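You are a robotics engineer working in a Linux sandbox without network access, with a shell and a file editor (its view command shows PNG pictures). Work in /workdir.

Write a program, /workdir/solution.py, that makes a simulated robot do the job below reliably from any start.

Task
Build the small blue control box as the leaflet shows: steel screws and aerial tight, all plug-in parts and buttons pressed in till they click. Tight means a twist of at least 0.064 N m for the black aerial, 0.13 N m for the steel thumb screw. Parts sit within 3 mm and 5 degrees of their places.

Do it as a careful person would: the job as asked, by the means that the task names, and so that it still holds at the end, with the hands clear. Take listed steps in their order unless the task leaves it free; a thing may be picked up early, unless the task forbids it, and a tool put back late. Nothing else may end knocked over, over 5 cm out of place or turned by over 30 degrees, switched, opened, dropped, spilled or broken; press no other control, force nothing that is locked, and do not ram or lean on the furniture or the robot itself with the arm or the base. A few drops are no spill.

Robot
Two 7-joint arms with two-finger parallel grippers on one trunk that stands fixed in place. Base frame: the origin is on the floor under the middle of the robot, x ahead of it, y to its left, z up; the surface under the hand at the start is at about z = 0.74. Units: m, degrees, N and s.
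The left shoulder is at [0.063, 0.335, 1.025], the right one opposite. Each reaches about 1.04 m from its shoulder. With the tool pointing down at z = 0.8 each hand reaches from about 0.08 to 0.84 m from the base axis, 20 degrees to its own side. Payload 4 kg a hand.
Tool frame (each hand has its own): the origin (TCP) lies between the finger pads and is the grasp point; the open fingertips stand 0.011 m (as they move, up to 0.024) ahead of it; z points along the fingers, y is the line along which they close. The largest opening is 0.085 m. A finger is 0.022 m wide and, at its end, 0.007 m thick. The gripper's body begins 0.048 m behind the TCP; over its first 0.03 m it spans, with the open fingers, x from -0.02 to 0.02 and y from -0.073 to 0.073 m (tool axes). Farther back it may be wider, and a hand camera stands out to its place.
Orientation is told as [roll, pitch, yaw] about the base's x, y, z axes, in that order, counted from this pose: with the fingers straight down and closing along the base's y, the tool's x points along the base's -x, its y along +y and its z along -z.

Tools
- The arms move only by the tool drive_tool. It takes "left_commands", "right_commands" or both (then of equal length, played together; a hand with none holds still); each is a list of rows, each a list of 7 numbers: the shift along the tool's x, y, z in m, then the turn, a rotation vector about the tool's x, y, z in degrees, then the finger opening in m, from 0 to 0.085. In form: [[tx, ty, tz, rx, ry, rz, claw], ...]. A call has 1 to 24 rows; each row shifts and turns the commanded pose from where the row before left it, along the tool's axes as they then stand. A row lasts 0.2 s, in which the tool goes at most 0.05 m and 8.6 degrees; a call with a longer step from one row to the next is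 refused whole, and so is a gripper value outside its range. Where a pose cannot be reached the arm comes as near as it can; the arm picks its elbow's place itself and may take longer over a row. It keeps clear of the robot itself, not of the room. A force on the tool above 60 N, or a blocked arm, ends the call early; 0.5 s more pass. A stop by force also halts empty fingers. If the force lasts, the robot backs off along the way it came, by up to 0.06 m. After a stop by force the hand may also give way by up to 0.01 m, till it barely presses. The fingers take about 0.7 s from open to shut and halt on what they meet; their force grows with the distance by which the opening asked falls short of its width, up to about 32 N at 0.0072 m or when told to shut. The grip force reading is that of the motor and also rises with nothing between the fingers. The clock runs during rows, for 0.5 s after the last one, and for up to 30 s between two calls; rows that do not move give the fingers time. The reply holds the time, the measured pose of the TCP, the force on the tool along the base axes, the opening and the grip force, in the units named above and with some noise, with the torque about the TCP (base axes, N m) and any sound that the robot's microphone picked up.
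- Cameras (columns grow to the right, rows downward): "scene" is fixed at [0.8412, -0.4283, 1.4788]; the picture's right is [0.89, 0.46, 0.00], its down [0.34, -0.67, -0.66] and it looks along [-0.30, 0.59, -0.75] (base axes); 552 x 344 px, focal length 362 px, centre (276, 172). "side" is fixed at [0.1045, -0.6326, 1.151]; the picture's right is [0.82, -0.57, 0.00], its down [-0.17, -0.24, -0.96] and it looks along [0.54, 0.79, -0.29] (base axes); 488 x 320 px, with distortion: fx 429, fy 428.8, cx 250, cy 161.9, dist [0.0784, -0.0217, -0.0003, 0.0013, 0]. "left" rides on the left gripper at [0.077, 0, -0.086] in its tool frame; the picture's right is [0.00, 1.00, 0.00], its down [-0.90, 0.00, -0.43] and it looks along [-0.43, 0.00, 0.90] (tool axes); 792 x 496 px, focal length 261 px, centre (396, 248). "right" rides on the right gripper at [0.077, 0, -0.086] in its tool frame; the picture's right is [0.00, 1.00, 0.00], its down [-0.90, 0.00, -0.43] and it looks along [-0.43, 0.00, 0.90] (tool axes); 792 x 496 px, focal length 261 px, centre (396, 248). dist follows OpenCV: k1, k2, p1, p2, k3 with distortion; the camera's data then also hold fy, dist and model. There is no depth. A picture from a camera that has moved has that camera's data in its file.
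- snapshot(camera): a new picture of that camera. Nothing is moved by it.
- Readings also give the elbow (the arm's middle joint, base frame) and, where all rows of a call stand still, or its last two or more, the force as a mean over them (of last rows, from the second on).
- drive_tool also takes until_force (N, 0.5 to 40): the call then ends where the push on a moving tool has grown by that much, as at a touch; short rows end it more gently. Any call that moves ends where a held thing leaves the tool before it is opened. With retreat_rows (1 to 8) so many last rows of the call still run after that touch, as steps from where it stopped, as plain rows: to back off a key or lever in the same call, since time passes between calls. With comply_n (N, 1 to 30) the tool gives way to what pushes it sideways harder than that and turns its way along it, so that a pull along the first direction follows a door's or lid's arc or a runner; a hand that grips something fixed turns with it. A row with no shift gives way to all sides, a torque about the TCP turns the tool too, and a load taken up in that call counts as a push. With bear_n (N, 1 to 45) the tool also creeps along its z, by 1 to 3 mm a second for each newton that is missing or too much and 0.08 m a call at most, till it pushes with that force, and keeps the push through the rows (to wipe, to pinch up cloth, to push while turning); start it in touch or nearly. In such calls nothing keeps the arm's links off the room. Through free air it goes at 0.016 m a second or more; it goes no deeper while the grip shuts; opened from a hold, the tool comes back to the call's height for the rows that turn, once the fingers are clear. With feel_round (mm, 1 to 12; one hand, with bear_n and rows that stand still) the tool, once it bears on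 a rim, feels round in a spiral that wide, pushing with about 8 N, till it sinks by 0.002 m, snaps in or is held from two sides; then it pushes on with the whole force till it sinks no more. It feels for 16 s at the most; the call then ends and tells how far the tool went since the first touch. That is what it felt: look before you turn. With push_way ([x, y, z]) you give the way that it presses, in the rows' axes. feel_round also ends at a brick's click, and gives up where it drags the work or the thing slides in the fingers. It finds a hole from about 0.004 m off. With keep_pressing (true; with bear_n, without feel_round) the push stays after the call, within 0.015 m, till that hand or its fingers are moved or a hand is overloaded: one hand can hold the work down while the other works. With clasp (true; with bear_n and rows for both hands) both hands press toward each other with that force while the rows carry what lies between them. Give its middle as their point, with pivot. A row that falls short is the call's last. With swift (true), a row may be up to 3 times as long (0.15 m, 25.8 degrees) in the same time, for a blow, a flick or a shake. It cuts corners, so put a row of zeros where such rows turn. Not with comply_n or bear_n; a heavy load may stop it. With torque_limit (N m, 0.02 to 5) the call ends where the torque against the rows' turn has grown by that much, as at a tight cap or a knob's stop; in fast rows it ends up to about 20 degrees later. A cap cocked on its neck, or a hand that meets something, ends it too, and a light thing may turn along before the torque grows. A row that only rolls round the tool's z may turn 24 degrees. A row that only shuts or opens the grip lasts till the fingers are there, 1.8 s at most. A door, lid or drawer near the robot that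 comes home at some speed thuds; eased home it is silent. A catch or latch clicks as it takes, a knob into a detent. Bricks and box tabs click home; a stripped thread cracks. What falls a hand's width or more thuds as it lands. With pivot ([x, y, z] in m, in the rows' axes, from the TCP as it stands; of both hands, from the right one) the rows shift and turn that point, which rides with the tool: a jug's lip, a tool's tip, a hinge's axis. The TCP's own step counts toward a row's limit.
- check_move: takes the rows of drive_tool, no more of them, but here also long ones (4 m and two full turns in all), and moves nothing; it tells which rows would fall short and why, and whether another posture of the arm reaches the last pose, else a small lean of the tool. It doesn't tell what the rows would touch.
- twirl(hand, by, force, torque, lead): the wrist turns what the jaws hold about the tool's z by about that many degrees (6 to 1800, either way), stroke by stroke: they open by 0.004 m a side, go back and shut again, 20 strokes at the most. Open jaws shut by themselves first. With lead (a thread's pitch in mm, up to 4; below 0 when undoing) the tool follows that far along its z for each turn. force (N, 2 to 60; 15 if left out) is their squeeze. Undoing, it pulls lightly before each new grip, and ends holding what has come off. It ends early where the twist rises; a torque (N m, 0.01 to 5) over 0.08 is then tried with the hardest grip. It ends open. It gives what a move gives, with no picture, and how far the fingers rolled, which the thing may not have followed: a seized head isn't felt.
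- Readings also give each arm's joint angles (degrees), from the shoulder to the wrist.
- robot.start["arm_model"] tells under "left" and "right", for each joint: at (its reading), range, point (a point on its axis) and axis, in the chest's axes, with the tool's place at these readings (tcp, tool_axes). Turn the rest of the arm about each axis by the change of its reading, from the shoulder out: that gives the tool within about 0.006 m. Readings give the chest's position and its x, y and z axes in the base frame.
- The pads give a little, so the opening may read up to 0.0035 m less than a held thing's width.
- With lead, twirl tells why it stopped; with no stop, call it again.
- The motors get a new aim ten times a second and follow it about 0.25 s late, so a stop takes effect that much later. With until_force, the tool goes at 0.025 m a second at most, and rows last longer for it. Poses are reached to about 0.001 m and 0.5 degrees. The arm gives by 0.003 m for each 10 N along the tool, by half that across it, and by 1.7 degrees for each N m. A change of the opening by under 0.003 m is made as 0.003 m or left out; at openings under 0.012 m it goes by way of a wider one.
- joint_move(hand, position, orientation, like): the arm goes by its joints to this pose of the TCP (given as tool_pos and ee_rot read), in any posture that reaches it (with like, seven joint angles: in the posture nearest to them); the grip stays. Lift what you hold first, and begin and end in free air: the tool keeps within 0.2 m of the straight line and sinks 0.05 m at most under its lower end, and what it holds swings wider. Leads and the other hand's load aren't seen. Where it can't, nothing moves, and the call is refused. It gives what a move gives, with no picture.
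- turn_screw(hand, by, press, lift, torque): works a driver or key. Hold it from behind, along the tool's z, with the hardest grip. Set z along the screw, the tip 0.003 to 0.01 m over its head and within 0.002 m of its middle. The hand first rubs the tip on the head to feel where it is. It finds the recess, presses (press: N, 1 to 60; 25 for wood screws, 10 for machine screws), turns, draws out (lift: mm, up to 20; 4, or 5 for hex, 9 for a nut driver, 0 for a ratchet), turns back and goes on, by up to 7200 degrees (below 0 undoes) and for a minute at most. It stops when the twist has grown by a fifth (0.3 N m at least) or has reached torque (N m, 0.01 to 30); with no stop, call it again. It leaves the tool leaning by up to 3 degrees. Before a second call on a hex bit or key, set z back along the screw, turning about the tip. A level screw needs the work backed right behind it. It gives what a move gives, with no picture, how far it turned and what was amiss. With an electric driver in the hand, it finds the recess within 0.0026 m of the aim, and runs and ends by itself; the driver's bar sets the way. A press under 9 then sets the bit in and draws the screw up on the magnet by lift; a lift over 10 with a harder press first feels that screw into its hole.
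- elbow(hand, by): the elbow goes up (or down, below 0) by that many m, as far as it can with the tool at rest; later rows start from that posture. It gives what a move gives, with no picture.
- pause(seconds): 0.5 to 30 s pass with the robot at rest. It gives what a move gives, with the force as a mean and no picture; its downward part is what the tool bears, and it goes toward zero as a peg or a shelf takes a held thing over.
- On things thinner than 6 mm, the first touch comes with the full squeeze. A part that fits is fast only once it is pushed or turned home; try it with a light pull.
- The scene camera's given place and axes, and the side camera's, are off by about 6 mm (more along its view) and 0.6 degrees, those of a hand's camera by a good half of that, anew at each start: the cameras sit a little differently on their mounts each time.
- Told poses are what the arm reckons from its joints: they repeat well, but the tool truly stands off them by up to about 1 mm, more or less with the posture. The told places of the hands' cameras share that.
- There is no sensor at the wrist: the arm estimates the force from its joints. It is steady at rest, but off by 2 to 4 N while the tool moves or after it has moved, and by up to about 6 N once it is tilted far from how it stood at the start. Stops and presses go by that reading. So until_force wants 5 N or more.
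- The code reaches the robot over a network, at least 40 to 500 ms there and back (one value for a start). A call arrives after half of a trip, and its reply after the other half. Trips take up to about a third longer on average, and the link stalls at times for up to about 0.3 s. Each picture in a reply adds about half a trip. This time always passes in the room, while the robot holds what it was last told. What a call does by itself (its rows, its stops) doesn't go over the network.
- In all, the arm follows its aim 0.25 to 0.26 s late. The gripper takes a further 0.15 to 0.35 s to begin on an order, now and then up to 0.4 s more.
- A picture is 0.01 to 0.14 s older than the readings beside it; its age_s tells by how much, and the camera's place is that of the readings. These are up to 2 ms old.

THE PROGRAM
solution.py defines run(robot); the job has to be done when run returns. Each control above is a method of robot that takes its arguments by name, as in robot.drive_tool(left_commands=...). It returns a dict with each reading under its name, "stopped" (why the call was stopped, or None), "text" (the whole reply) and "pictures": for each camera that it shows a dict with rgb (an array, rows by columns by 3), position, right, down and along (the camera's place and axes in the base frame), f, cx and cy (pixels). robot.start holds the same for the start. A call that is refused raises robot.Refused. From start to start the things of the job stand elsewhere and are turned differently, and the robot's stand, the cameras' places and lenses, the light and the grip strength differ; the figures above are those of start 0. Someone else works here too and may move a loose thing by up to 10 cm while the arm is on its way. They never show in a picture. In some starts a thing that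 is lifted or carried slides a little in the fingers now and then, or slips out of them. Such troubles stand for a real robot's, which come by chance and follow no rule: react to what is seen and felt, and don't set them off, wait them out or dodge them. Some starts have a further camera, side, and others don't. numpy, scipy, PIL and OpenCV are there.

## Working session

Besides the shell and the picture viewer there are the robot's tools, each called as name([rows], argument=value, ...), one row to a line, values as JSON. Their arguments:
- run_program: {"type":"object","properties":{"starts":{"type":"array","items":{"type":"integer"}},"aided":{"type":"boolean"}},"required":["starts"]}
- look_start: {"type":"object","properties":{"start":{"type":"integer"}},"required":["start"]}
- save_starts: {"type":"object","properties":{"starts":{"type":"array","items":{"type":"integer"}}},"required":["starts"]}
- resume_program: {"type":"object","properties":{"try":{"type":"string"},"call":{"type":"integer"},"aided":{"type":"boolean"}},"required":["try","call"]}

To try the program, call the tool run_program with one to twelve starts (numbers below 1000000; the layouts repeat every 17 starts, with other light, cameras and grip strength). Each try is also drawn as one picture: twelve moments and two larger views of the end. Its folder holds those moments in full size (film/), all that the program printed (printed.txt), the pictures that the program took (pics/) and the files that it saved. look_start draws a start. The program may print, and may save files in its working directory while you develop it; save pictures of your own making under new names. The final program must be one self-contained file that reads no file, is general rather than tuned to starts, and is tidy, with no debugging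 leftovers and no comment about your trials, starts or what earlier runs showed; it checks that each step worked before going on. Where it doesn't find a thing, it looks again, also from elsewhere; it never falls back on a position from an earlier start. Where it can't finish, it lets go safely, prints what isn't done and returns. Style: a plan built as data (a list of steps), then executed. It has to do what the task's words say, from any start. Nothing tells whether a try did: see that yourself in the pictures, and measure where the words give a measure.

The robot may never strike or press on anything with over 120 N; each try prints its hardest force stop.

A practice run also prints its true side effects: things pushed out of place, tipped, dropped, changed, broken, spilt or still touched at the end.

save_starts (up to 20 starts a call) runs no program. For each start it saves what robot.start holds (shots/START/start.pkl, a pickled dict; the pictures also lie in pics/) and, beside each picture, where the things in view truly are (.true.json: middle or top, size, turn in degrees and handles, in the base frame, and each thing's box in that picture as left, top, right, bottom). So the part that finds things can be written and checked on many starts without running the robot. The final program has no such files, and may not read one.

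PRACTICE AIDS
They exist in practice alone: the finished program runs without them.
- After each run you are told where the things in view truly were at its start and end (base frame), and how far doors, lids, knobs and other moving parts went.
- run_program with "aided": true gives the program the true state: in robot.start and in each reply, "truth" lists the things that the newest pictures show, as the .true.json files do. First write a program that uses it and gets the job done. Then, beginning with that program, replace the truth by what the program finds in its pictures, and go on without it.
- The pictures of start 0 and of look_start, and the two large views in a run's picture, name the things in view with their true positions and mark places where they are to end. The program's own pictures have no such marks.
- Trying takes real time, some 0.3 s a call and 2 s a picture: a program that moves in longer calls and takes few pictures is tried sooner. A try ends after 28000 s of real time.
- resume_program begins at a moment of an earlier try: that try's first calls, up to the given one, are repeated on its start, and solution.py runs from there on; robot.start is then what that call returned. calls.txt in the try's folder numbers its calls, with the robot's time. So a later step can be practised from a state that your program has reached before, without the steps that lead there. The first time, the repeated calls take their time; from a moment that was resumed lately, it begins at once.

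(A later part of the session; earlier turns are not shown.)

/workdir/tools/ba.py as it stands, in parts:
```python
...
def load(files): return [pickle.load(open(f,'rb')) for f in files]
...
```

```bash
cd /workdir; cut -c1-330 $(ls -d runs/* | tail -1)/printed.txt
```

```text
at t 22.3 [0.4385 0.2543 0.7709] [  0.1  -0.1 138. ] F [ 0.1  0.8 -0.5] T [-0.05, -0.08, 0.14] gap 0.0261 0.1 q7 29.6 []
grip t 23.6 [0.4385 0.2542 0.7709] [ -0.4   0.1 138. ] F [-0.2  0.7 -0.2] T [-0.06, -0.03, -0.05] gap 0.02 31.8 q7 29.2 []
lift t 25.1 [0.4396 0.2556 0.8712] [  0.3   0.1 138. ] F [-0.3  0.3 -1.3] T [0.02, -0.02, -0.17] gap 0.02 32.0 q7 30.2 []
above t 36.4 [0.5941 0.0465 0.7954] [  0.    0.  -88.5] F [-0.3  0.9 -0.8] T [-0.06, -0.13, 0.0] gap 0.02 31.4 q7 -117.9 []
seat z 0.7839325591842248
touch t 40.4 [0.5943 0.0458 0.7829] [ -0.1   0.1 -88.5] F [-0.9  0.   2.8] T [0.22, 0.06, 0.12] gap 0.02 31.8 q7 -117.9 []
bear10 t 42.1 [0.5945 0.0458 0.7827] [ -0.3   0.1 -88.5] F [-3.3  1.5 10.7] T [0.26, 0.28, 0.13] gap 0.02 31.8 q7 -117.8 []
bear20 t 43.8 [0.5946 0.0458 0.7827] [ -0.2   0.  -88.4] F [-7.   3.5 20. ] T [0.3, 0.31, 0.15] gap 0.02 31.7 q7 -117.8 []
open t 45.9 [0.5945 0.0458 0.7827] [ -0.2   0.1 -88.4] F [-1.  -0.5 -0.7] T [0.16, -0.05, -0.01] gap 0.0281 0.1 q7 -117.8 []
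at t 53.0 [0.4078 0.0142 0.7766] [  -0.1   -0.1 -116.9] F [ 0.2 -0.5 -1.1] T [0.08, 0.1, 0.01] gap 0.0307 0.0 q7 -104.0 []
grip t 54.5 [0.4079 0.0141 0.7769] [   0.    -0.1 -116.9] F [ 0.1 -0.5 -0.8] T [0.11, 0.06, 0.01] gap 0.022 31.8 q7 -104.0 []
lift t 56.0 [0.4066 0.0128 0.8704] [  -0.2    0.1 -116.9] F [ 1.5  0.9 -0.8] T [-0.13, 0.07, -0.1] gap 0.022 31.5 q7 -104.3 []
above t 61.3 [0.5891 0.0181 0.8036] [  0.2   0.2 -88.4] F [ 0.5  1.  -0.9] T [0.01, 0.06, 0.05] gap 0.022 31.9 q7 -122.2 []
seat z 0.7908447299369523
touch t 65.2 [0.5891 0.0179 0.7953] [  0.   -0.5 -88.4] F [ 1.2  0.6 -0.3] T [0.08, 0.13, 0.08] gap 0.022 31.6 q7 -121.6 ['stopped in row 14 (left hand): F']
bear10 t 66.9 [0.5896 0.0177 0.795 ] [  0.   -0.5 -88.3] F [-2.2  2.9  9.7] T [0.15, 0.2, 0.02] gap 0.022 31.5 q7 -121.6 []
bear16 t 68.6 [0.5896 0.0177 0.7949] [  0.3  -0.6 -88.3] F [-3.2  4.  16.5] T [0.12, 0.27, 0.0] gap 0.022 31.4 q7 -121.6 []
bear24 t 70.3 [0.5894 0.0178 0.7938] [  0.1  -0.3 -88.3] F [-6.3  6.6 24.6] T [0.25, 0.5, -0.03] gap 0.022 31.5 q7 -121.7 ['heard: snap']
open t 72.1 [0.5893 0.0179 0.7928] [ -0.   -0.4 -88.3] F [ 0.3  0.7 -0.8] T [-0.06, 0.08, -0.01] gap 0.0299 0.0 q7 -121.6 []
at t 79.4 [0.6939 0.2857 0.7838] [  0.1   0.2 -94.8] F [ 0.7  0.9 -0.6] T [-0.06, 0.1, 0.13] gap 0.0159 0.0 q7 -88.7 []
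grip t 80.7 [0.6939 0.2857 0.784 ] [  0.1   0.2 -94.8] F [ 0.6  0.8 -0.5] T [-0.03, 0.11, 0.13] gap 0.0061 30.1 q7 -88.7 []
lift t 82.2 [0.6951 0.2861 0.8703] [  0.   -0.3 -94.8] F [ 0.5  1.6 -0.2] T [-0.18, 0.02, -0.1] gap 0.0061 30.2 q7 -89.0 []
above t 87.4 [0.6211 0.0473 0.8051] [ -0.1   0.2 -88. ] F [ 0.   1.2 -1.8] T [-0.06, 0.02, -0.02] gap 0.0061 30.3 q7 -117.8 []
seat z 0.792055293151012
touch t 91.0 [0.6205 0.0473 0.7983] [  0.    0.2 -88.5] F [-0.2  2.1 -2. ] T [-0.13, 0.02, 0.0] gap 0.0061 30.4 q7 -117.3 ['stopped in row 13 (left hand): F']
bear10 t 92.7 [0.6214 0.0473 0.7938] [  0.4  -0.2 -88.5] F [-2.3  4.2  7.2] T [-0.06, 0.08, 0.09] gap 0.0061 30.3 q7 -117.1 ['heard: snap']
bear16 t 94.4 [0.6215 0.0472 0.7935] [  0.4  -0.1 -88.5] F [-5.9  6.1 16.5] T [0.04, 0.19, 0.08] gap 0.0061 30.8 q7 -117.1 []
bear24 t 96.1 [0.6218 0.0471 0.7933] [  0.4  -0.1 -88.5] F [-8.8  7.7 24. ] T [0.11, 0.28, 0.07] gap 0.0061 29.9 q7 -117.1 []
open t 97.9 [0.6227 0.0476 0.7925] [  0.4   0.  -88.5] F [ 0.3  1.7 -2.2] T [-0.16, 0.11, 0.0] gap 0.0139 0.1 q7 -117.1 []
at t 105.4 [0.4551 0.113  0.7726] [  0.3   0.3 -76.9] F [ 0.4 -0.3 -1.1] T [0.14, 0.04, 0.04] gap 0.0583 0.0 q7 -130.4 []
grip t 107.2 [0.4554 0.1128 0.7731] [  0.3   0.3 -76.9] F [ 0.1 -0.2 -0.8] T [0.13, 0.03, 0.02] gap 0.0499 31.5 q7 -130.4 []
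lift t 108.7 [0.4544 0.1124 0.8698] [ -0.   -0.3 -77.4] F [ 1.1  0.8 -2.1] T [0.04, 0.08, -0.03] gap 0.0499 31.6 q7 -129.2 []
above t 113.8 [0.6038 0.1113 0.7899] [ -0.3   0.1 -88.3] F [ 0.8  0.3 -1. ] T [0.08, 0.05, -0.05] gap 0.0499 31.4 q7 -113.0 []
seat z 0.7786803173855107
touch t 117.0 [0.6045 0.1112 0.7848] [ -0.1  -0.1 -88.3] F [ 1.1 -0.3  0.9] T [0.02, 0.09, -0.1] gap 0.0499 31.9 q7 -112.8 ['stopped in row 11 (left hand): F']
bear10 t 118.7 [0.6044 0.1111 0.7842] [  0.1  -0.2 -88.4] F [-1.2  0.1  9. ] T [-0.01, 0.11, -0.09] gap 0.0499 31.1 q7 -112.7 []
bear16 t 120.4 [0.6044 0.1111 0.7789] [  0.1  -0.1 -88.4] F [-2.4 -0.1  9.7] T [0.12, 0.01, 0.09] gap 0.0499 31.4 q7 -112.7 ['heard: snap']
bear24 t 122.2 [0.6044 0.111  0.7788] [  0.2  -0.1 -88.4] F [-7.6  2.2 23.5] T [0.24, 0.13, 0.09] gap 0.0499 32.1 q7 -112.7 []
open t 124.3 [0.6039 0.1114 0.7789] [  0.2   0.  -88.4] F [ 0.4  0.1 -0.1] T [0.11, 0.0, 0.07] gap 0.058 0.1 q7 -112.7 []
[('blue control box', [0.6, 0.059, 0.762], -88.0, 0, [0.74, 0.784]), ('circuit board', [0.597, 0.042, 0.762], -88.0, 0, [0.752, 0.772]), ('blue box lid', [0.622, -0.136, 0.756], -91.0, 0, [0.74, 0.772]), ('orange relay', [0.589, 0.017, 0.77], -88.0, 0, [0.757, 0.783]), ('radio card', [0.622, 0.047, 0.769], -89.0, 0, [0.756, 0.78
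```

```bash
cd /workdir && ls && ls runs && cat lib.py && cat phys.py && cat solution.py
```

```text
__pycache__
lib.py
phys.py
pics
runs
shots
solution.py
src
start0
tools
view
002_start0
003_start0
004_start0
007_start0
008_start0
import numpy as np, os, sys, pickle, json
from scipy.spatial.transform import Rotation as Rot
R0=np.diag([-1.,1,-1])
def rpy(r,p,y): return Rot.from_euler('xyz',[r,p,y],degrees=True).as_matrix()@R0
def to_rpy(R): return Rot.from_matrix(R@R0).as_euler('xyz',degrees=True)
class H:
    def __init__(s,robot,n):
        s.r=robot;s.n=n;s.g=robot.start[n+'_finger_gap'] if robot.start[n+'_finger_force']<5 else 0.0; s.g=min(s.g,0.085); s.read(robot.start); s.k=0
    def read(s,o):
        s.o=o;s.p=np.array(o[s.n+'_tool_pos']);s.R=rpy(*o[s.n+'_ee_rot']);s.q=np.array(o[s.n+'_joint angles']);s.F=np.array(o[s.n+'_force']);s.gap=o[s.n+'_finger_gap']
        return o
    def brief(s,tag=''):
        o=s.o
        extra=[l for l in o['text'].split('\n') if not any(l.startswith(k) for k in ('t:','left_','right_','chest'))]
        extra=[l.replace("; the commanded pose now lies on the row's line, as far along as the tool got",'').replace('the force on the tool changed by as much as was asked','F') for l in extra if 'joints allow' not in l and 'so far' not in l]
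        print(tag,'t',o['t'],s.p,to_rpy(s.R).round(1),'F',s.F,'T',o[s.n+'_ft_torque'],'gap',s.gap,o[s.n+'_finger_force'],'q7',s.q[6],extra)
    def rows(s,rows,**k):
        rows=[[float(v) for v in r] for r in rows]
        while rows:
            o=s.read(s.r.drive_tool(**{s.n+'_commands':rows[:24]},**k));rows=rows[24:]
            if o['stopped']: break
        return o
    def go(s,p,R=None,step=0.04,turn=0,hold=0,**k):
        p=np.array(p,float); R=s.R if R is None else R
        Rs=s.R
        # turn: extra spin about tool z (deg) made on the way
        Rz=lambda a:Rot.from_rotvec([0,0,a],degrees=True).as_matrix()
        rv=Rot.from_matrix(Rs.T@R@Rz(-turn)).as_rotvec(degrees=True)
        n=int(max(1,np.ceil(np.linalg.norm(p-s.p)/step),np.ceil((np.linalg.norm(rv)+abs(turn))/8)))
        rows=[];Rc=Rs
        for i in range(n):
            Rn=Rs@Rot.from_rotvec(rv*(i+1)/n,degrees=True).as_matrix()@Rz(turn*(i+1)/n)
            rows.append([*(Rc.T@(p-s.p)/n),*Rot.from_matrix(Rc.T@Rn).as_rotvec(degrees=True),s.g]);Rc=Rn
        rows+=[[0,0,0,0,0,0,s.g]]*hold
        return s.rows(rows,**k)
    def goy(s,p,yaw,tilt=0,roll=0,**k):
        """yaw about vertical, tilt about own closing axis; chooses the turn the wrist allows"""
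        R=rpy(roll,tilt,yaw)
        y0=np.degrees(np.arctan2(-s.R[0,1],s.R[1,1]))
        sh=np.array([0.06,0.33 if s.n=='left' else -0.33])
        az=lambda q:np.degrees(np.arctan2(q[1]-sh[1],q[0]-sh[0]))
        daz=az(p)-az(s.p)
        sg=-1 if s.n=='left' else 1
        d=(yaw-y0+180)%360-180
        d=min((d-360,d,d+360),key=lambda d:abs(s.q[6]+sg*(d-daz)))
        return s.go(p,R,turn=-d,**k)
    def grip(s,g,n=1):
        s.g=g; return s.rows([[0,0,0,0,0,0,g]]*n)
    def snap(s,tag,cam=None):
        cam=cam or s.n
        o=s.r.snapshot(camera=cam)
        pic=o['pictures'][cam]
        d=dict(pic); d['tag']=tag; d['cam']=cam
        for oo in (s.o,o):
            for k in oo:
                if k not in('pictures','text'): d[k]=oo[k]
        os.makedirs('snaps',exist_ok=True)
        pickle.dump(d,open(f'snaps/{tag}.pkl','wb'))
        return d

class Kin:
    def __init__(s,start,n):
        m=start['arm_model'][n]; c=np.array(start['chest position'])
        s.at=np.array(m['at']);s.pt=np.array(m['point'])+c;s.ax=np.array(m['axis']);s.ax/=np.linalg.norm(s.ax,axis=1)[:,None]
        s.tcp=np.array(m['tcp'])+c;s.R=np.array(m['tool_axes']).T;s.rng=np.array(m['range'])
    def fk(s,q):
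        Rs=Rot.from_rotvec(s.ax*(q-s.at)[:,None],degrees=True).as_matrix();R=np.eye(3);t=np.zeros(3);P=[];A=[]
        for i in range(7):
            P.append(R@s.pt[i]+t);A.append(R@s.ax[i]);t=t+R@(s.pt[i]-Rs[i]@s.pt[i]);R=R@Rs[i]
        return R@s.tcp+t,R@s.R,np.array(P),np.array(A)
    def ik(s,p,R,q3=0):
        w=p-R[:,2]*0.3095-s.pt[1];az=np.degrees(np.arctan2(w[1],w[0]))
        q=np.array([az*s.ax[0,2],45,q3,70,0,65,0.]);_,Rq,_,A=s.fk(q)
        q[6]=np.degrees(np.arctan2(np.cross(Rq[:,0],R[:,0])@A[6],Rq[:,0]@R[:,0]));fr=[0,1,3,4,5,6]
        for _ in range(40):
            pq,Rq,P,A=s.fk(q);e=np.r_[p-pq,Rot.from_matrix(R@Rq.T).as_rotvec()]
            if abs(e).max()<1e-4: q[6]=(q[6]+180)%360-180; return q
            J=np.r_[np.cross(A,pq-P).T,A.T][:,fr];d=np.degrees(np.linalg.solve(J.T@J+1e-5*np.eye(6),J.T@e));q[fr]+=d*min(1,20/abs(d).max());q[3]=max(q[3],2)
def jm(h,p,R,q3=0):
    if not hasattr(h,'kin'): h.kin=Kin(h.r.start0 if hasattr(h,'x') else h.r.start,h.n)
    p=np.array(p,float);q=h.kin.ik(p,R,q3)
    if q is None: print('no ik',p); return
    o=h.read(h.r.joint_move(hand=h.n,position=p.tolist(),orientation=to_rpy(R).tolist(),like=q.tolist()))
    h.plan=q
    return o
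np.set_printoptions(suppress=True,precision=4,linewidth=200)
import sys; sys.path.insert(0,'/workdir')
from lib import *
def tip(g): return (10.4+np.sqrt(57.15**2-(g/2-5.5)**2)-43.44)
def Rz(a): return Rot.from_euler('z',a,degrees=True).as_matrix()
def truth(robot,name,cam='scene'):
    t=robot.snapshot(camera=cam)['truth']; t=t['things'] if isinstance(t,dict) else t
    return [x for x in t if name in x['name']]
BOX=np.array([.5995,.0592,.74]);BY=-88.3
def pick(h,c,yaw,w,tz,extra=8):
    # c: xy, tz: tip height over table (mm)
    p=np.array([c[0],c[1],.74+(tz+tip(w))/1e3]);R=rpy(0,0,yaw)
    h.g=(w+extra)/1e3; jm(h,[*p[:2],0.87],R); h.go(p+[0,0,.03],R,hold=2); h.go(p,R,step=.01,hold=1,until_force=8);h.brief('at'); h.grip(0,1); h.brief('grip'); h.go([*p[:2],0.87],R,hold=1); h.brief('lift')
def put(h,xy,yaw,w,tz,depth,tag,force=20,open_=8):
    p=BOX+Rz(BY)@np.array([xy[0],xy[1],tz+tip(w)])/1e3;R=rpy(0,0,yaw)
    jm(h,[*p[:2],0.87],R); h.go(p+[0,0,depth/1e3+.004],R,hold=2);h.go(p+[0,0,depth/1e3+.003],R,hold=2); h.brief('above'); h.snap(tag); print('seat z',p[2])
    h.go(p-[0,0,.003],R,step=.001,until_force=6); h.brief('touch')
    for f in force: h.rows([[0,0,0,0,0,0,h.g]]*5,bear_n=f); h.brief(f'bear{f}')
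    if open_: h.grip((w+open_)/1e3,1);h.brief('open'); h.go([*p[:2],0.87],R)
    return p
import sys; sys.path.insert(0,'/workdir')
from phys import *
def run(robot):
    L=H(robot,'left');Rr=H(robot,'right')
    jm(Rr,[0.35,-0.35,1.0],rpy(0,0,180))
    c=np.array([.4351,.2552,0])+Rz(138)@np.array([-.003,-.002,0])
    pick(L,c,138,20,8,6); put(L,(13,-6),BY,20,20,9,'board',(10,20))
    pick(L,(.4077,.0135),-117,22,13); put(L,(41,-12),BY,22,27,10,'relay',(10,16,24))
    c=np.array([.7117,.256,0])+Rz(-94.8)@np.array([-.028,-.020,0])
    pick(L,c,-94.8,6,20,10); put(L,(13,21),BY,6,14+14,10,'card',(10,16,24))
    pick(L,(.4548,.1124),-77.1,50,12); put(L,(-52,6),BY,50,18,8,'batt',(10,16,24))
    L.go(L.p+[0,0,.0]);L.grip(.085);L.snap('inside')
    print([(t['name'],t['centre'],t['yaw'],t['tilt'],t['foot_top_z']) for t in truth(robot,'','left')])
```

View /workdir/start0/pics/000_scene.png

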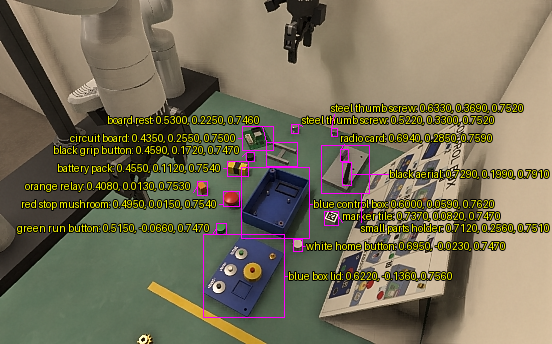

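```bash
cd /workdir && cat tools/geo.py && cat tools/fingers.py && cat tools/mont.py && ls runs/008_start0 runs/008_start0/snaps && tail -20 runs/008_start0/calls.txt | cut -c1-200
```

```text
"""measuring tool: parametric edge models (mm) fitted to several views"""
import sys,pickle,numpy as np,cv2
from scipy.optimize import least_squares
from scipy.spatial.transform import Rotation as Rot
sys.path.insert(0,'/workdir/tools')
from ba import pose,camR
class M:
    def __init__(s): s.P=[];s.T=[];s.boxes=[];s.cyls=[];s.sil=[]
    def line(s,a,b,n=10):
        a=np.array(a,float);b=np.array(b,float);t=(np.arange(n)+.5)/n*.9+.05
        s.P.append(a+t[:,None]*(b-a));s.T.append(np.tile((b-a)/np.linalg.norm(b-a),(n,1)))
    def rect(s,x,y,z,sx,sy,n=10):
        c=[(x+i*sx/2,y+j*sy/2,z) for i,j in((-1,-1),(1,-1),(1,1),(-1,1))]
        for i in range(4): s.line(c[i],c[(i+1)%4],n)
    def brick(s,x,y,z0,z1,sx,sy,n=10,vert=True,bottom=True,solid=True):
        s.rect(x,y,z1,sx,sy,n)
        if bottom: s.rect(x,y,z0,sx,sy,n)
        if vert:
            for i in(-1,1):
                for j in(-1,1): s.line((x+i*sx/2,y+j*sy/2,z0),(x+i*sx/2,y+j*sy/2,z1),max(3,n//2))
        if solid: s.boxes.append(((x-sx/2,y-sy/2,z0),(x+sx/2,y+sy/2,z1)))
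    def tub(s,x,y,z0,z1,sx,sy,w,zf=None,n=10,vert=True,bottom=True):
        s.brick(x,y,z0,z1,sx,sy,n,vert,bottom,False); s.rect(x,y,z1,sx-2*w,sy-2*w,n)
        for i in(-1,1):
            s.boxes.append(((x+i*(sx-w)/2-w/2,y-sy/2,z0),(x+i*(sx-w)/2+w/2,y+sy/2,z1)))
            s.boxes.append(((x-sx/2,y+i*(sy-w)/2-w/2,z0),(x+sx/2,y+i*(sy-w)/2+w/2,z1)))
    def circle(s,x,y,z,r,n=20):
        a=np.arange(n)*2*np.pi/n
        s.P.append(np.c_[x+r*np.cos(a),y+r*np.sin(a),a*0+z]);s.T.append(np.c_[-np.sin(a),np.cos(a),a*0])
    def drum(s,x,y,z0,z1,r,r1=None,n=20,bottom=True,top=True):
        r1=r if r1 is None else r1
        if top: s.circle(x,y,z1,r1,n)
        if bottom: s.circle(x,y,z0,r,n)
        s.cyls.append((x,y,z0,z1,min(r,r1)));s.sil.append((x,y,z0,z1,r,r1))
    def pts(s,eye):
        P=list(s.P);T=list(s.T)
        for x,y,z0,z1,r,r1 in s.sil:
            d=eye[:2]-[x,y];a=np.arctan2(d[1],d[0]);rr=r+(r1-r)*(eye[2]-z0)/(z1-z0);b=np.arccos(np.clip(rr/np.linalg.norm(d),-1,1))
            for g in(a-b,a+b):
                A=np.array([x+r*np.cos(g),y+r*np.sin(g),z0]);B=np.array([x+r1*np.cos(g),y+r1*np.sin(g),z1]);t=np.linspace(.15,.85,5)
                P.append(A+t[:,None]*(B-A));T.append(np.tile((B-A)/np.linalg.norm(B-A),(5,1)))
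        return np.vstack(P),np.vstack(T)
    def visible(s,P,eye,e=0.15):
        D=eye-P;D=np.where(abs(D)<1e-9,1e-9,D);ok=np.ones(len(P),bool)
        for lo,hi in s.boxes:
            a=(np.array(lo)+e-P)/D;b=(np.array(hi)-e-P)/D
            ok&=~(np.maximum(np.minimum(a,b).max(1),0)<np.minimum(np.maximum(a,b).min(1),1))
        for x,y,z0,z1,r in s.cyls:
            q=P[:,:2]-[x,y];A=(D[:,:2]**2).sum(1);B=(q*D[:,:2]).sum(1);C=(q**2).sum(1)-(r-e)**2;dd=B*B-A*C;sq=np.sqrt(np.maximum(dd,0))
            a=(z0+e-P[:,2])/D[:,2];b=(z1-e-P[:,2])/D[:,2]
            ok&=~((dd>0)&(np.maximum(np.maximum((-B-sq)/A,np.minimum(a,b)),0)<np.minimum(np.minimum((-B+sq)/A,np.maximum(a,b)),1)))
        return ok
def proj(p,R,t,W):
    C=(W-t)@R; return C[:,:2]/C[:,2:]*p['f']+[p['cx']-.5,p['cy']-.5]
def search(img,uv,n,k):
    s=np.arange(-k-1,k+1.01,.25);tg=np.c_[-n[:,1],n[:,0]];pr=0
    for o in(-1,0,1):
        q=(uv+tg*o)[:,None]+n[:,None]*s[None,:,None]
        pr=pr+cv2.remap(img,q[...,0].astype('f'),q[...,1].astype('f'),cv2.INTER_CUBIC)/3
    g=np.linalg.norm(pr[:,4:]-pr[:,:-4],axis=2);s=s[2:-2]
    pk=np.zeros(g.shape,bool);pk[:,1:-1]=(g[:,1:-1]>=g[:,:-2])&(g[:,1:-1]>g[:,2:])
    i=np.argmax(pk*np.sqrt(g)*np.exp(-(s/k)**2),1).clip(1,len(s)-2);r=np.arange(len(g))
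    a,b,c=g[r,i-1],g[r,i],g[r,i+1]
    return s[i]+.25*np.clip(.5*(a-c)/(a-2*b+c-1e-9),-1,1),np.where(pk[r,i],b,0)
def fit(build,par,views,D,place,fixed=(),ks=(5,3,2,1.5,1.5),out=None,mask=None,sig=(0.4,0.06),zoom=4,freeD=False):
    """par: dict name->mm ; place: x,y,z (m), yaw; per view pose corrections are free with a prior"""
    par=dict(par,X=0.,Y=0.,Z=0.,A=0.); names=[k for k in par if k not in fixed]; n=len(names)
    x=np.r_[[par[k] for k in names],np.zeros(6*len(views)+6)]
    imgs=[cv2.GaussianBlur(v['rgb'].astype('f'),(0,0),.5) for v in views]
    def state(x):
        q=dict(par,**dict(zip(names,x[:n])));m=build(type('q',(),q));Ro=Rot.from_euler('z',place[3]+q['A'],degrees=True).as_matrix();to=np.array(place[:3])*1e3+[q['X'],q['Y'],q['Z']]
        cams=[]
        for i,v in enumerate(views):
            e=x[n+6*i:n+6*i+6]+x[-6:];R,t=pose(v,(D[i] if isinstance(D,list) else D)+np.r_[e[:3]*1e-3,np.radians(e[3:])]);cams.append((Ro.T@R,Ro.T@(t*1e3-to)))
        return m,cams,q
    for k in ks:
        m,cams,q=state(x);obs=[]
        for v,img,(R,t) in zip(views,imgs,cams):
            P,T=m.pts(t);uv=proj(v,R,t,P);tg=proj(v,R,t,P+T*.1)-uv;tg/=np.linalg.norm(tg,axis=1)[:,None];nn=np.c_[-tg[:,1],tg[:,0]]
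            ok=m.visible(P,t)&(uv>8).all(1)&(uv[:,0]<784)&(uv[:,1]<488)
            if mask is not None: ok&=~mask[uv[:,1].astype(int).clip(0,495),uv[:,0].astype(int).clip(0,791)]
            d,g=search(img,uv,nn,k);vis=ok.copy();ok&=g>5
            obs.append((ok,(uv+nn*d[:,None])[ok],nn[ok],np.minimum(g[ok]/20,1),uv[vis]))
        def f(x):
            m,cams,q=state(x);r=[]
            for v,(R,t),(ok,uv,nn,w,_) in zip(views,cams,obs):
                e=((proj(v,R,t,m.pts(t)[0][ok])-uv)*nn).sum(1)/(k/4); r.append(w*np.sign(e)*np.sqrt(np.log1p(e*e)))
            r.append((x[n:-6].reshape(-1,6)/np.repeat(sig,3)).ravel()*2); r.append(x[-6:]/np.repeat([3,.4],3)*(1 if freeD else 1e4))
            r.append((x[:n]-[par[k] for k in names])/5)
            return np.concatenate(r)
        res=least_squares(f,x,max_nfev=8);x=res.x
    sd=np.sqrt(np.diag(np.linalg.pinv(res.jac.T@res.jac)));m,cams,q=state(x)
    print(' '.join(f'{k}={v:.2f}({s:.2f})' for k,v,s in zip(names,x,sd)))
    if freeD: print('dD',x[-6:].round(2),sd[-6:].round(2))
    if out:
        ims=[]
        for v,(R,t) in zip(views,cams):
            P,T=m.pts(t);uv=proj(v,R,t,P[m.visible(P,t)]);c=(uv.min(0)+uv.max(0))/2;S=500
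            A=np.array([[zoom,0,S/2-c[0]*zoom],[0,zoom,S/2-c[1]*zoom]]);im=cv2.warpAffine(np.ascontiguousarray(v['rgb'][:,:,::-1]),A,(S,S),flags=cv2.INTER_CUBIC)
            im=(255*(im/255.)**.8).astype(np.uint8)
            for u in uv@A[:,:2].T+A[:,2]: cv2.circle(im,(int(u[0]*8),int(u[1]*8)),8,(0,0,255),-1,cv2.LINE_AA,3)
            ims.append(im)
        cv2.imwrite(out,np.hstack(ims[:3]))
    return q,x[-6:]
GM=np.zeros((496,792),np.uint8)
cv2.fillPoly(GM,[np.array([(15,496),(150,355),(235,340),(283,280),(315,280),(315,400),(480,400),(480,280),(515,280),(560,340),(645,355),(780,496)])],1);GM=GM>0
import sys,pickle,numpy as np,cv2
from scipy.optimize import least_squares
from scipy.sparse import lil_matrix
from scipy.spatial.transform import Rotation as Rot
RC=np.array([[0,1,0],[-.9026,0,-.4305],[-.4305,0,.9026]]).T; TC=np.array([76.8,0,-86.2]); F=261.;C=np.array([395.5,247.5])
def cam(d): return RC@Rot.from_rotvec(np.radians(d[3:])).as_matrix(),TC+RC@d[:3]
def proj(P,d):
    R,t=cam(d);Q=(P-t)@R;return Q[...,:2]/Q[...,2:]*F+C
def back(uv,d,ax,val):
    R,t=cam(d);r=R@np.r_[(np.array(uv)-C)/F,1];return t+r*(val-t[ax])/r[ax]
d0=np.array([-.66,1.54,-6,.02,-.19,-.2])
# ordered so that the dark side is on the right-hand (image) side when walking a->b
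L=[((291,286),(304,286),0,11),((306.5,290),(309.7,316),1,-42.6),((307,327),(285,381),0,-11),((108,412.5),(41,488),0,13.5),((138,378.5),(108,412.5),0,13.5),
((237.5,488),(223,424),0,19.5),((275,390),(299,438),0,19.5),((204,430),(175,488),0,-13.5),((189,368.3),(210,362.7),0,6.5),((342,411.5),(365,411.5),0,-10),((371,412.3),(393,419),0,-10),((241,342),(254,323),0,6.5)]
L[3]=((41,488),(138,378.5),0,13.5); del L[4]
E0=np.array([[back(a,d0,ax,v),back(b,d0,ax,v)] for a,b,ax,v in L])
def samples(E):
    t=np.linspace(0,1,10)[None,:,None];P=E[:,:1]+t*(E[:,1:]-E[:,:1]);T=np.broadcast_to(E[:,1:]-E[:,:1],P.shape);m=np.array([1,-1,1])
    return np.r_[P.reshape(-1,3),(P*m).reshape(-1,3)],np.r_[T.reshape(-1,3),-(T*m).reshape(-1,3)]
def normals(P,T,d):
    uv=proj(P,d);t=proj(P+T*.01,d)-uv;t/=np.linalg.norm(t,axis=1)[:,None];return uv,np.c_[t[:,1],-t[:,0]]  # outward
def search(img,uv,n,k):
    s=np.arange(-k-1,k+1.01,.25);tg=np.c_[-n[:,1],n[:,0]];pr=0
    for o in(-1,0,1):
        q=(uv+tg*o)[:,None]+n[:,None]*s[None,:,None];pr=pr+cv2.remap(img,q[...,0].astype('f'),q[...,1].astype('f'),cv2.INTER_CUBIC,borderMode=cv2.BORDER_REPLICATE)/3
    g=pr[:,4:]-pr[:,:-4];s=s[2:-2];i=np.argmax(g*np.exp(-.5*(s/k)**2),1).clip(1,len(s)-2);r=np.arange(len(g))
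    for _ in range(3): i=(i+np.argmax([g[r,i-1],g[r,i],g[r,i+1]],0)-1).clip(1,len(s)-2)
    a,b,c=g[r,i-1],g[r,i],g[r,i+1]
    return s[i]+.25*np.clip(.5*(a-c)/(a-2*b+c-1e-9),-1,1),b
def gray(rgb): return cv2.GaussianBlur(rgb.astype('f').max(2),(0,0),.5)
def one(img,E,d=None):
    P,T=samples(E)
    if d is None:
        lg=cv2.GaussianBlur(np.log(img+10),(0,0),2);gx=cv2.Sobel(lg,-1,1,0)/8;gy=cv2.Sobel(lg,-1,0,1)/8;uv,n=normals(P,T,np.zeros(6))
        G=np.stack(np.meshgrid(np.arange(-8,8.1,.8),np.arange(-8,8.1,.8),np.arange(-12,12.1,1.5)),-1).reshape(-1,3)
        Q=((P-TC)@RC)[None]-G[:,None];u=(Q[...,:2]/Q[...,2:]*F+C).astype('f')
        sc=np.clip(cv2.remap(gx,u[...,0],u[...,1],1)*n[:,0]+cv2.remap(gy,u[...,0],u[...,1],1)*n[:,1],-.08,.12).mean(1);d=np.r_[G[sc.argmax()],0,0,0]
        ks=(6,4,2,2)
    else: ks=(2,2)
    for k in ks:
        uv,n=normals(P,T,d);o,g=search(img,uv,n,k);ok=(g>6)&(uv[:,1]<492);tg=uv+n*o[:,None]
        d=least_squares(lambda d:np.r_[((proj(P,d)-tg)*n).sum(1)[ok],d/[3,3,5,.4,.4,.4]*.3],d,loss='cauchy',f_scale=k/6).x
    return d,(ok,tg,n)
if __name__=='__main__':
    I=[gray(pickle.load(open(f'shots/{s}/start.pkl','rb'))['pictures'][h]['rgb']) for s in range(57) for h in('left','right')]
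    E=E0.copy();D=[None]*len(I)
    for it in range(4):
        r=[one(i,E,d if it!=1 else None) for i,d in zip(I,D)];D=np.array([a for a,b in r]);O=[b for a,b in r];ne=E.size
        U=(E0[:,1]-E0[:,0]);U/=np.linalg.norm(U,axis=1)[:,None]
        def f(x):
            E=x[:ne].reshape(E0.shape);P,T=samples(E);D=x[ne:].reshape(-1,6);out=[]
            for d,(ok,tg,n) in zip(D,O):
                e=((proj(P,d)-tg)*n).sum(1)*ok/.3;out.append(np.r_[np.sign(e)*np.sqrt(np.log1p(e*e))*.5,d/[2,2,3,.25,.25,.25]])
            return np.r_[np.concatenate(out),((E-E0)/5).ravel(),(((E-E0)*U[:,None]).sum(2)).ravel()]
        m=len(samples(E)[0])+6;x=np.r_[E.ravel(),D.ravel()]
        for _ in range(6):
            r0=f(x);J=np.zeros((len(r0),len(x)),'f')
            for j in range(ne): y=x.copy();y[j]+=1e-4;J[:,j]=(f(y)-r0)/1e-4
            for j in range(6):
                y=x.copy();y[ne+j::6]+=1e-4;c=(f(y)-r0)/1e-4
                for i in range(len(I)): J[i*m:(i+1)*m,ne+6*i+j]=c[i*m:(i+1)*m]
            from scipy.sparse import csr_matrix
            J=csr_matrix(J).astype('d');dx=np.linalg.solve((J.T@J).toarray(),-J.T@r0)
            for a in(1,.5,.25,.1):
                if (f(x+a*dx)**2).sum()<(r0**2).sum(): x=x+a*dx;break
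        E=x[:ne].reshape(E0.shape);D=x[ne:].reshape(-1,6);P,T=samples(E)
        res=np.array([np.where(ok,((proj(P,d)-tg)*n).sum(1),np.nan) for d,(ok,tg,n) in zip(D,O)])
        print(it,D.mean(0).round(2),D.std(0).round(2),np.nanmedian(abs(res)),np.nanmedian(abs(res),1).max());sys.stdout.flush()
    print(E.reshape(-1,6).round(2));print(np.nanmedian(abs(res).reshape(len(I),2,-1,10),(0,1,3)).round(2));print(D[:6].round(2));print(abs(D).max(0));np.save('tools/fingersE.npy',E)
import sys,pickle,numpy as np,cv2
# usage: mont.py out cols scale x0,y0,x1,y1 files...
out,cols,sc=sys.argv[1],int(sys.argv[2]),float(sys.argv[3]); x0,y0,x1,y1=map(int,sys.argv[4].split(','))
import os
ims=[]
for f in sys.argv[5:]:
    im=pickle.load(open(f,'rb'))['rgb'][:,:,::-1] if f.endswith('.pkl') else cv2.imread(f)
    im=im[y0:y1,x0:x1]
    g=float(os.environ.get('G',1))
    if g!=1: im=(255*(im/255.)**g).astype(np.uint8)
    if os.environ.get('ROT'): im=im[::-1,::-1]
    im=cv2.resize(np.ascontiguousarray(im),None,fx=sc,fy=sc,interpolation=cv2.INTER_CUBIC if sc>1 else cv2.INTER_AREA)
    cv2.putText(im,'/'.join(f.split('/')[-3::2])[:-4],(3,12),0,0.4,(0,255,255),1)
    ims.append(im)
h=max(i.shape[0] for i in ims);w=max(i.shape[1] for i in ims)
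W=np.zeros((h*((len(ims)+cols-1)//cols),w*cols,3),np.uint8)
for i,im in enumerate(ims): W[h*(i//cols):h*(i//cols)+im.shape[0],w*(i%cols):w*(i%cols)+im.shape[1]]=im
cv2.imwrite(out,W)
runs/008_start0:
calls.txt
film
film.png
pics
printed.txt
snaps
solution.py

runs/008_start0/snaps:
batt.pkl
board.pkl
card.pkl
inside.pkl
relay.pkl
45 99.0 s drive_tool
46 101.8 s joint_move
47 103.3 s drive_tool
48 105.4 s drive_tool
49 107.2 s drive_tool
50 108.7 s drive_tool
51 111.0 s joint_move
52 112.5 s drive_tool
53 113.8 s drive_tool
54 114.0 s snapshot
55 117.0 s drive_tool
56 118.7 s drive_tool
57 120.4 s drive_tool
58 122.2 s drive_tool
59 124.3 s drive_tool
60 125.6 s drive_tool
61 126.5 s drive_tool
62 128.0 s drive_tool
63 128.2 s snapshot
64 128.6 s snapshot
```

```bash
cd /workdir && cat runs/008_start0/printed.txt | cut -c1-260; python -c "
import numpy as np
np.set_printoptions(suppress=True,precision=2,linewidth=200)
print(np.load('tools/fingersE2.npy').reshape(-1,6))"
```

```text
at t 22.3 [0.4385 0.2543 0.7709] [  0.1  -0.1 138. ] F [ 0.1  0.8 -0.5] T [-0.05, -0.08, 0.14] gap 0.0261 0.1 q7 29.6 []
grip t 23.6 [0.4385 0.2542 0.7709] [ -0.4   0.1 138. ] F [-0.2  0.7 -0.2] T [-0.06, -0.03, -0.05] gap 0.02 31.8 q7 29.2 []
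lift t 25.1 [0.4396 0.2556 0.8712] [  0.3   0.1 138. ] F [-0.3  0.3 -1.3] T [0.02, -0.02, -0.17] gap 0.02 32.0 q7 30.2 []
above t 36.4 [0.5941 0.0465 0.7954] [  0.    0.  -88.5] F [-0.3  0.9 -0.8] T [-0.06, -0.13, 0.0] gap 0.02 31.4 q7 -117.9 []
seat z 0.7839325591842248
touch t 40.4 [0.5943 0.0458 0.7829] [ -0.1   0.1 -88.5] F [-0.9  0.   2.8] T [0.22, 0.06, 0.12] gap 0.02 31.8 q7 -117.9 []
bear10 t 42.1 [0.5945 0.0458 0.7827] [ -0.3   0.1 -88.5] F [-3.3  1.5 10.7] T [0.26, 0.28, 0.13] gap 0.02 31.8 q7 -117.8 []
bear20 t 43.8 [0.5946 0.0458 0.7827] [ -0.2   0.  -88.4] F [-7.   3.5 20. ] T [0.3, 0.31, 0.15] gap 0.02 31.7 q7 -117.8 []
open t 45.9 [0.5945 0.0458 0.7827] [ -0.2   0.1 -88.4] F [-1.  -0.5 -0.7] T [0.16, -0.05, -0.01] gap 0.0281 0.1 q7 -117.8 []
at t 53.0 [0.4078 0.0142 0.7766] [  -0.1   -0.1 -116.9] F [ 0.2 -0.5 -1.1] T [0.08, 0.1, 0.01] gap 0.0307 0.0 q7 -104.0 []
grip t 54.5 [0.4079 0.0141 0.7769] [   0.    -0.1 -116.9] F [ 0.1 -0.5 -0.8] T [0.11, 0.06, 0.01] gap 0.022 31.8 q7 -104.0 []
lift t 56.0 [0.4066 0.0128 0.8704] [  -0.2    0.1 -116.9] F [ 1.5  0.9 -0.8] T [-0.13, 0.07, -0.1] gap 0.022 31.5 q7 -104.3 []
above t 61.3 [0.5891 0.0181 0.8036] [  0.2   0.2 -88.4] F [ 0.5  1.  -0.9] T [0.01, 0.06, 0.05] gap 0.022 31.9 q7 -122.2 []
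seat z 0.7908447299369523
touch t 65.2 [0.5891 0.0179 0.7953] [  0.   -0.5 -88.4] F [ 1.2  0.6 -0.3] T [0.08, 0.13, 0.08] gap 0.022 31.6 q7 -121.6 ['stopped in row 14 (left hand): F']
bear10 t 66.9 [0.5896 0.0177 0.795 ] [  0.   -0.5 -88.3] F [-2.2  2.9  9.7] T [0.15, 0.2, 0.02] gap 0.022 31.5 q7 -121.6 []
bear16 t 68.6 [0.5896 0.0177 0.7949] [  0.3  -0.6 -88.3] F [-3.2  4.  16.5] T [0.12, 0.27, 0.0] gap 0.022 31.4 q7 -121.6 []
bear24 t 70.3 [0.5894 0.0178 0.7938] [  0.1  -0.3 -88.3] F [-6.3  6.6 24.6] T [0.25, 0.5, -0.03] gap 0.022 31.5 q7 -121.7 ['heard: snap']
open t 72.1 [0.5893 0.0179 0.7928] [ -0.   -0.4 -88.3] F [ 0.3  0.7 -0.8] T [-0.06, 0.08, -0.01] gap 0.0299 0.0 q7 -121.6 []
at t 79.4 [0.6939 0.2857 0.7838] [  0.1   0.2 -94.8] F [ 0.7  0.9 -0.6] T [-0.06, 0.1, 0.13] gap 0.0159 0.0 q7 -88.7 []
grip t 80.7 [0.6939 0.2857 0.784 ] [  0.1   0.2 -94.8] F [ 0.6  0.8 -0.5] T [-0.03, 0.11, 0.13] gap 0.0061 30.1 q7 -88.7 []
lift t 82.2 [0.6951 0.2861 0.8703] [  0.   -0.3 -94.8] F [ 0.5  1.6 -0.2] T [-0.18, 0.02, -0.1] gap 0.0061 30.2 q7 -89.0 []
above t 87.4 [0.6211 0.0473 0.8051] [ -0.1   0.2 -88. ] F [ 0.   1.2 -1.8] T [-0.06, 0.02, -0.02] gap 0.0061 30.3 q7 -117.8 []
seat z 0.792055293151012
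touch t 91.0 [0.6205 0.0473 0.7983] [  0.    0.2 -88.5] F [-0.2  2.1 -2. ] T [-0.13, 0.02, 0.0] gap 0.0061 30.4 q7 -117.3 ['stopped in row 13 (left hand): F']
bear10 t 92.7 [0.6214 0.0473 0.7938] [  0.4  -0.2 -88.5] F [-2.3  4.2  7.2] T [-0.06, 0.08, 0.09] gap 0.0061 30.3 q7 -117.1 ['heard: snap']
bear16 t 94.4 [0.6215 0.0472 0.7935] [  0.4  -0.1 -88.5] F [-5.9  6.1 16.5] T [0.04, 0.19, 0.08] gap 0.0061 30.8 q7 -117.1 []
bear24 t 96.1 [0.6218 0.0471 0.7933] [  0.4  -0.1 -88.5] F [-8.8  7.7 24. ] T [0.11, 0.28, 0.07] gap 0.0061 29.9 q7 -117.1 []
open t 97.9 [0.6227 0.0476 0.7925] [  0.4   0.  -88.5] F [ 0.3  1.7 -2.2] T [-0.16, 0.11, 0.0] gap 0.0139 0.1 q7 -117.1 []
at t 105.4 [0.4551 0.113  0.7726] [  0.3   0.3 -76.9] F [ 0.4 -0.3 -1.1] T [0.14, 0.04, 0.04] gap 0.0583 0.0 q7 -130.4 []
grip t 107.2 [0.4554 0.1128 0.7731] [  0.3   0.3 -76.9] F [ 0.1 -0.2 -0.8] T [0.13, 0.03, 0.02] gap 0.0499 31.5 q7 -130.4 []
lift t 108.7 [0.4544 0.1124 0.8698] [ -0.   -0.3 -77.4] F [ 1.1  0.8 -2.1] T [0.04, 0.08, -0.03] gap 0.0499 31.6 q7 -129.2 []
above t 113.8 [0.6038 0.1113 0.7899] [ -0.3   0.1 -88.3] F [ 0.8  0.3 -1. ] T [0.08, 0.05, -0.05] gap 0.0499 31.4 q7 -113.0 []
seat z 0.7786803173855107
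touch t 117.0 [0.6045 0.1112 0.7848] [ -0.1  -0.1 -88.3] F [ 1.1 -0.3  0.9] T [0.02, 0.09, -0.1] gap 0.0499 31.9 q7 -112.8 ['stopped in row 11 (left hand): F']
bear10 t 118.7 [0.6044 0.1111 0.7842] [  0.1  -0.2 -88.4] F [-1.2  0.1  9. ] T [-0.01, 0.11, -0.09] gap 0.0499 31.1 q7 -112.7 []
bear16 t 120.4 [0.6044 0.1111 0.7789] [  0.1  -0.1 -88.4] F [-2.4 -0.1  9.7] T [0.12, 0.01, 0.09] gap 0.0499 31.4 q7 -112.7 ['heard: snap']
bear24 t 122.2 [0.6044 0.111  0.7788] [  0.2  -0.1 -88.4] F [-7.6  2.2 23.5] T [0.24, 0.13, 0.09] gap 0.0499 32.1 q7 -112.7 []
open t 124.3 [0.6039 0.1114 0.7789] [  0.2   0.  -88.4] F [ 0.4  0.1 -0.1] T [0.11, 0.0, 0.07] gap 0.058 0.1 q7 -112.7 []
[('blue control box', [0.6, 0.059, 0.762], -88.0, 0, [0.74, 0.784]), ('circuit board', [0.597, 0.042, 0.762], -88.0, 0, [0.752, 0.772]), ('blue box lid', [0.622, -0.136, 0.756], -91.0, 0, [0.74, 0.772]), ('orange relay', [0.589, 0.017, 0.77], -88.0, 0, [0.757,
[[  9.91 -50.48   9.04   9.62 -44.33   9.14]
 [  4.9  -42.57  11.22  -9.93 -42.83  11.51]
 [-11.29 -42.71   8.51 -11.05 -42.54 -21.92]
 [ 11.94 -70.38 -65.65  11.73 -73.79 -40.51]
 [ 17.03 -28.98 -67.53  16.96 -38.54 -56.32]
 [ 16.47 -30.26 -47.83  16.67 -20.65 -59.07]
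 [-12.24 -62.28 -38.41 -12.44 -60.37 -54.21]
 [  6.66 -69.07 -33.67   6.8  -63.3  -31.79]
 [  9.17 -19.63 -47.79  10.17 -11.55 -48.33]
 [  8.65 -12.7  -47.27  10.3   -6.33 -48.63]
 [  6.64 -56.01 -19.46   6.89 -55.76  -9.13]]
```

```bash
cd /workdir && G=0.8 python tools/mont.py view/m.png 2 2 200,130,600,420 runs/008_start0/snaps/{board,relay,card,batt}.pkl && G=0.8 python tools/mont.py view/m2.png 1 2 100,50,700,450 runs/008_start0/snaps/inside.pkl
```

```text
(no output)
```

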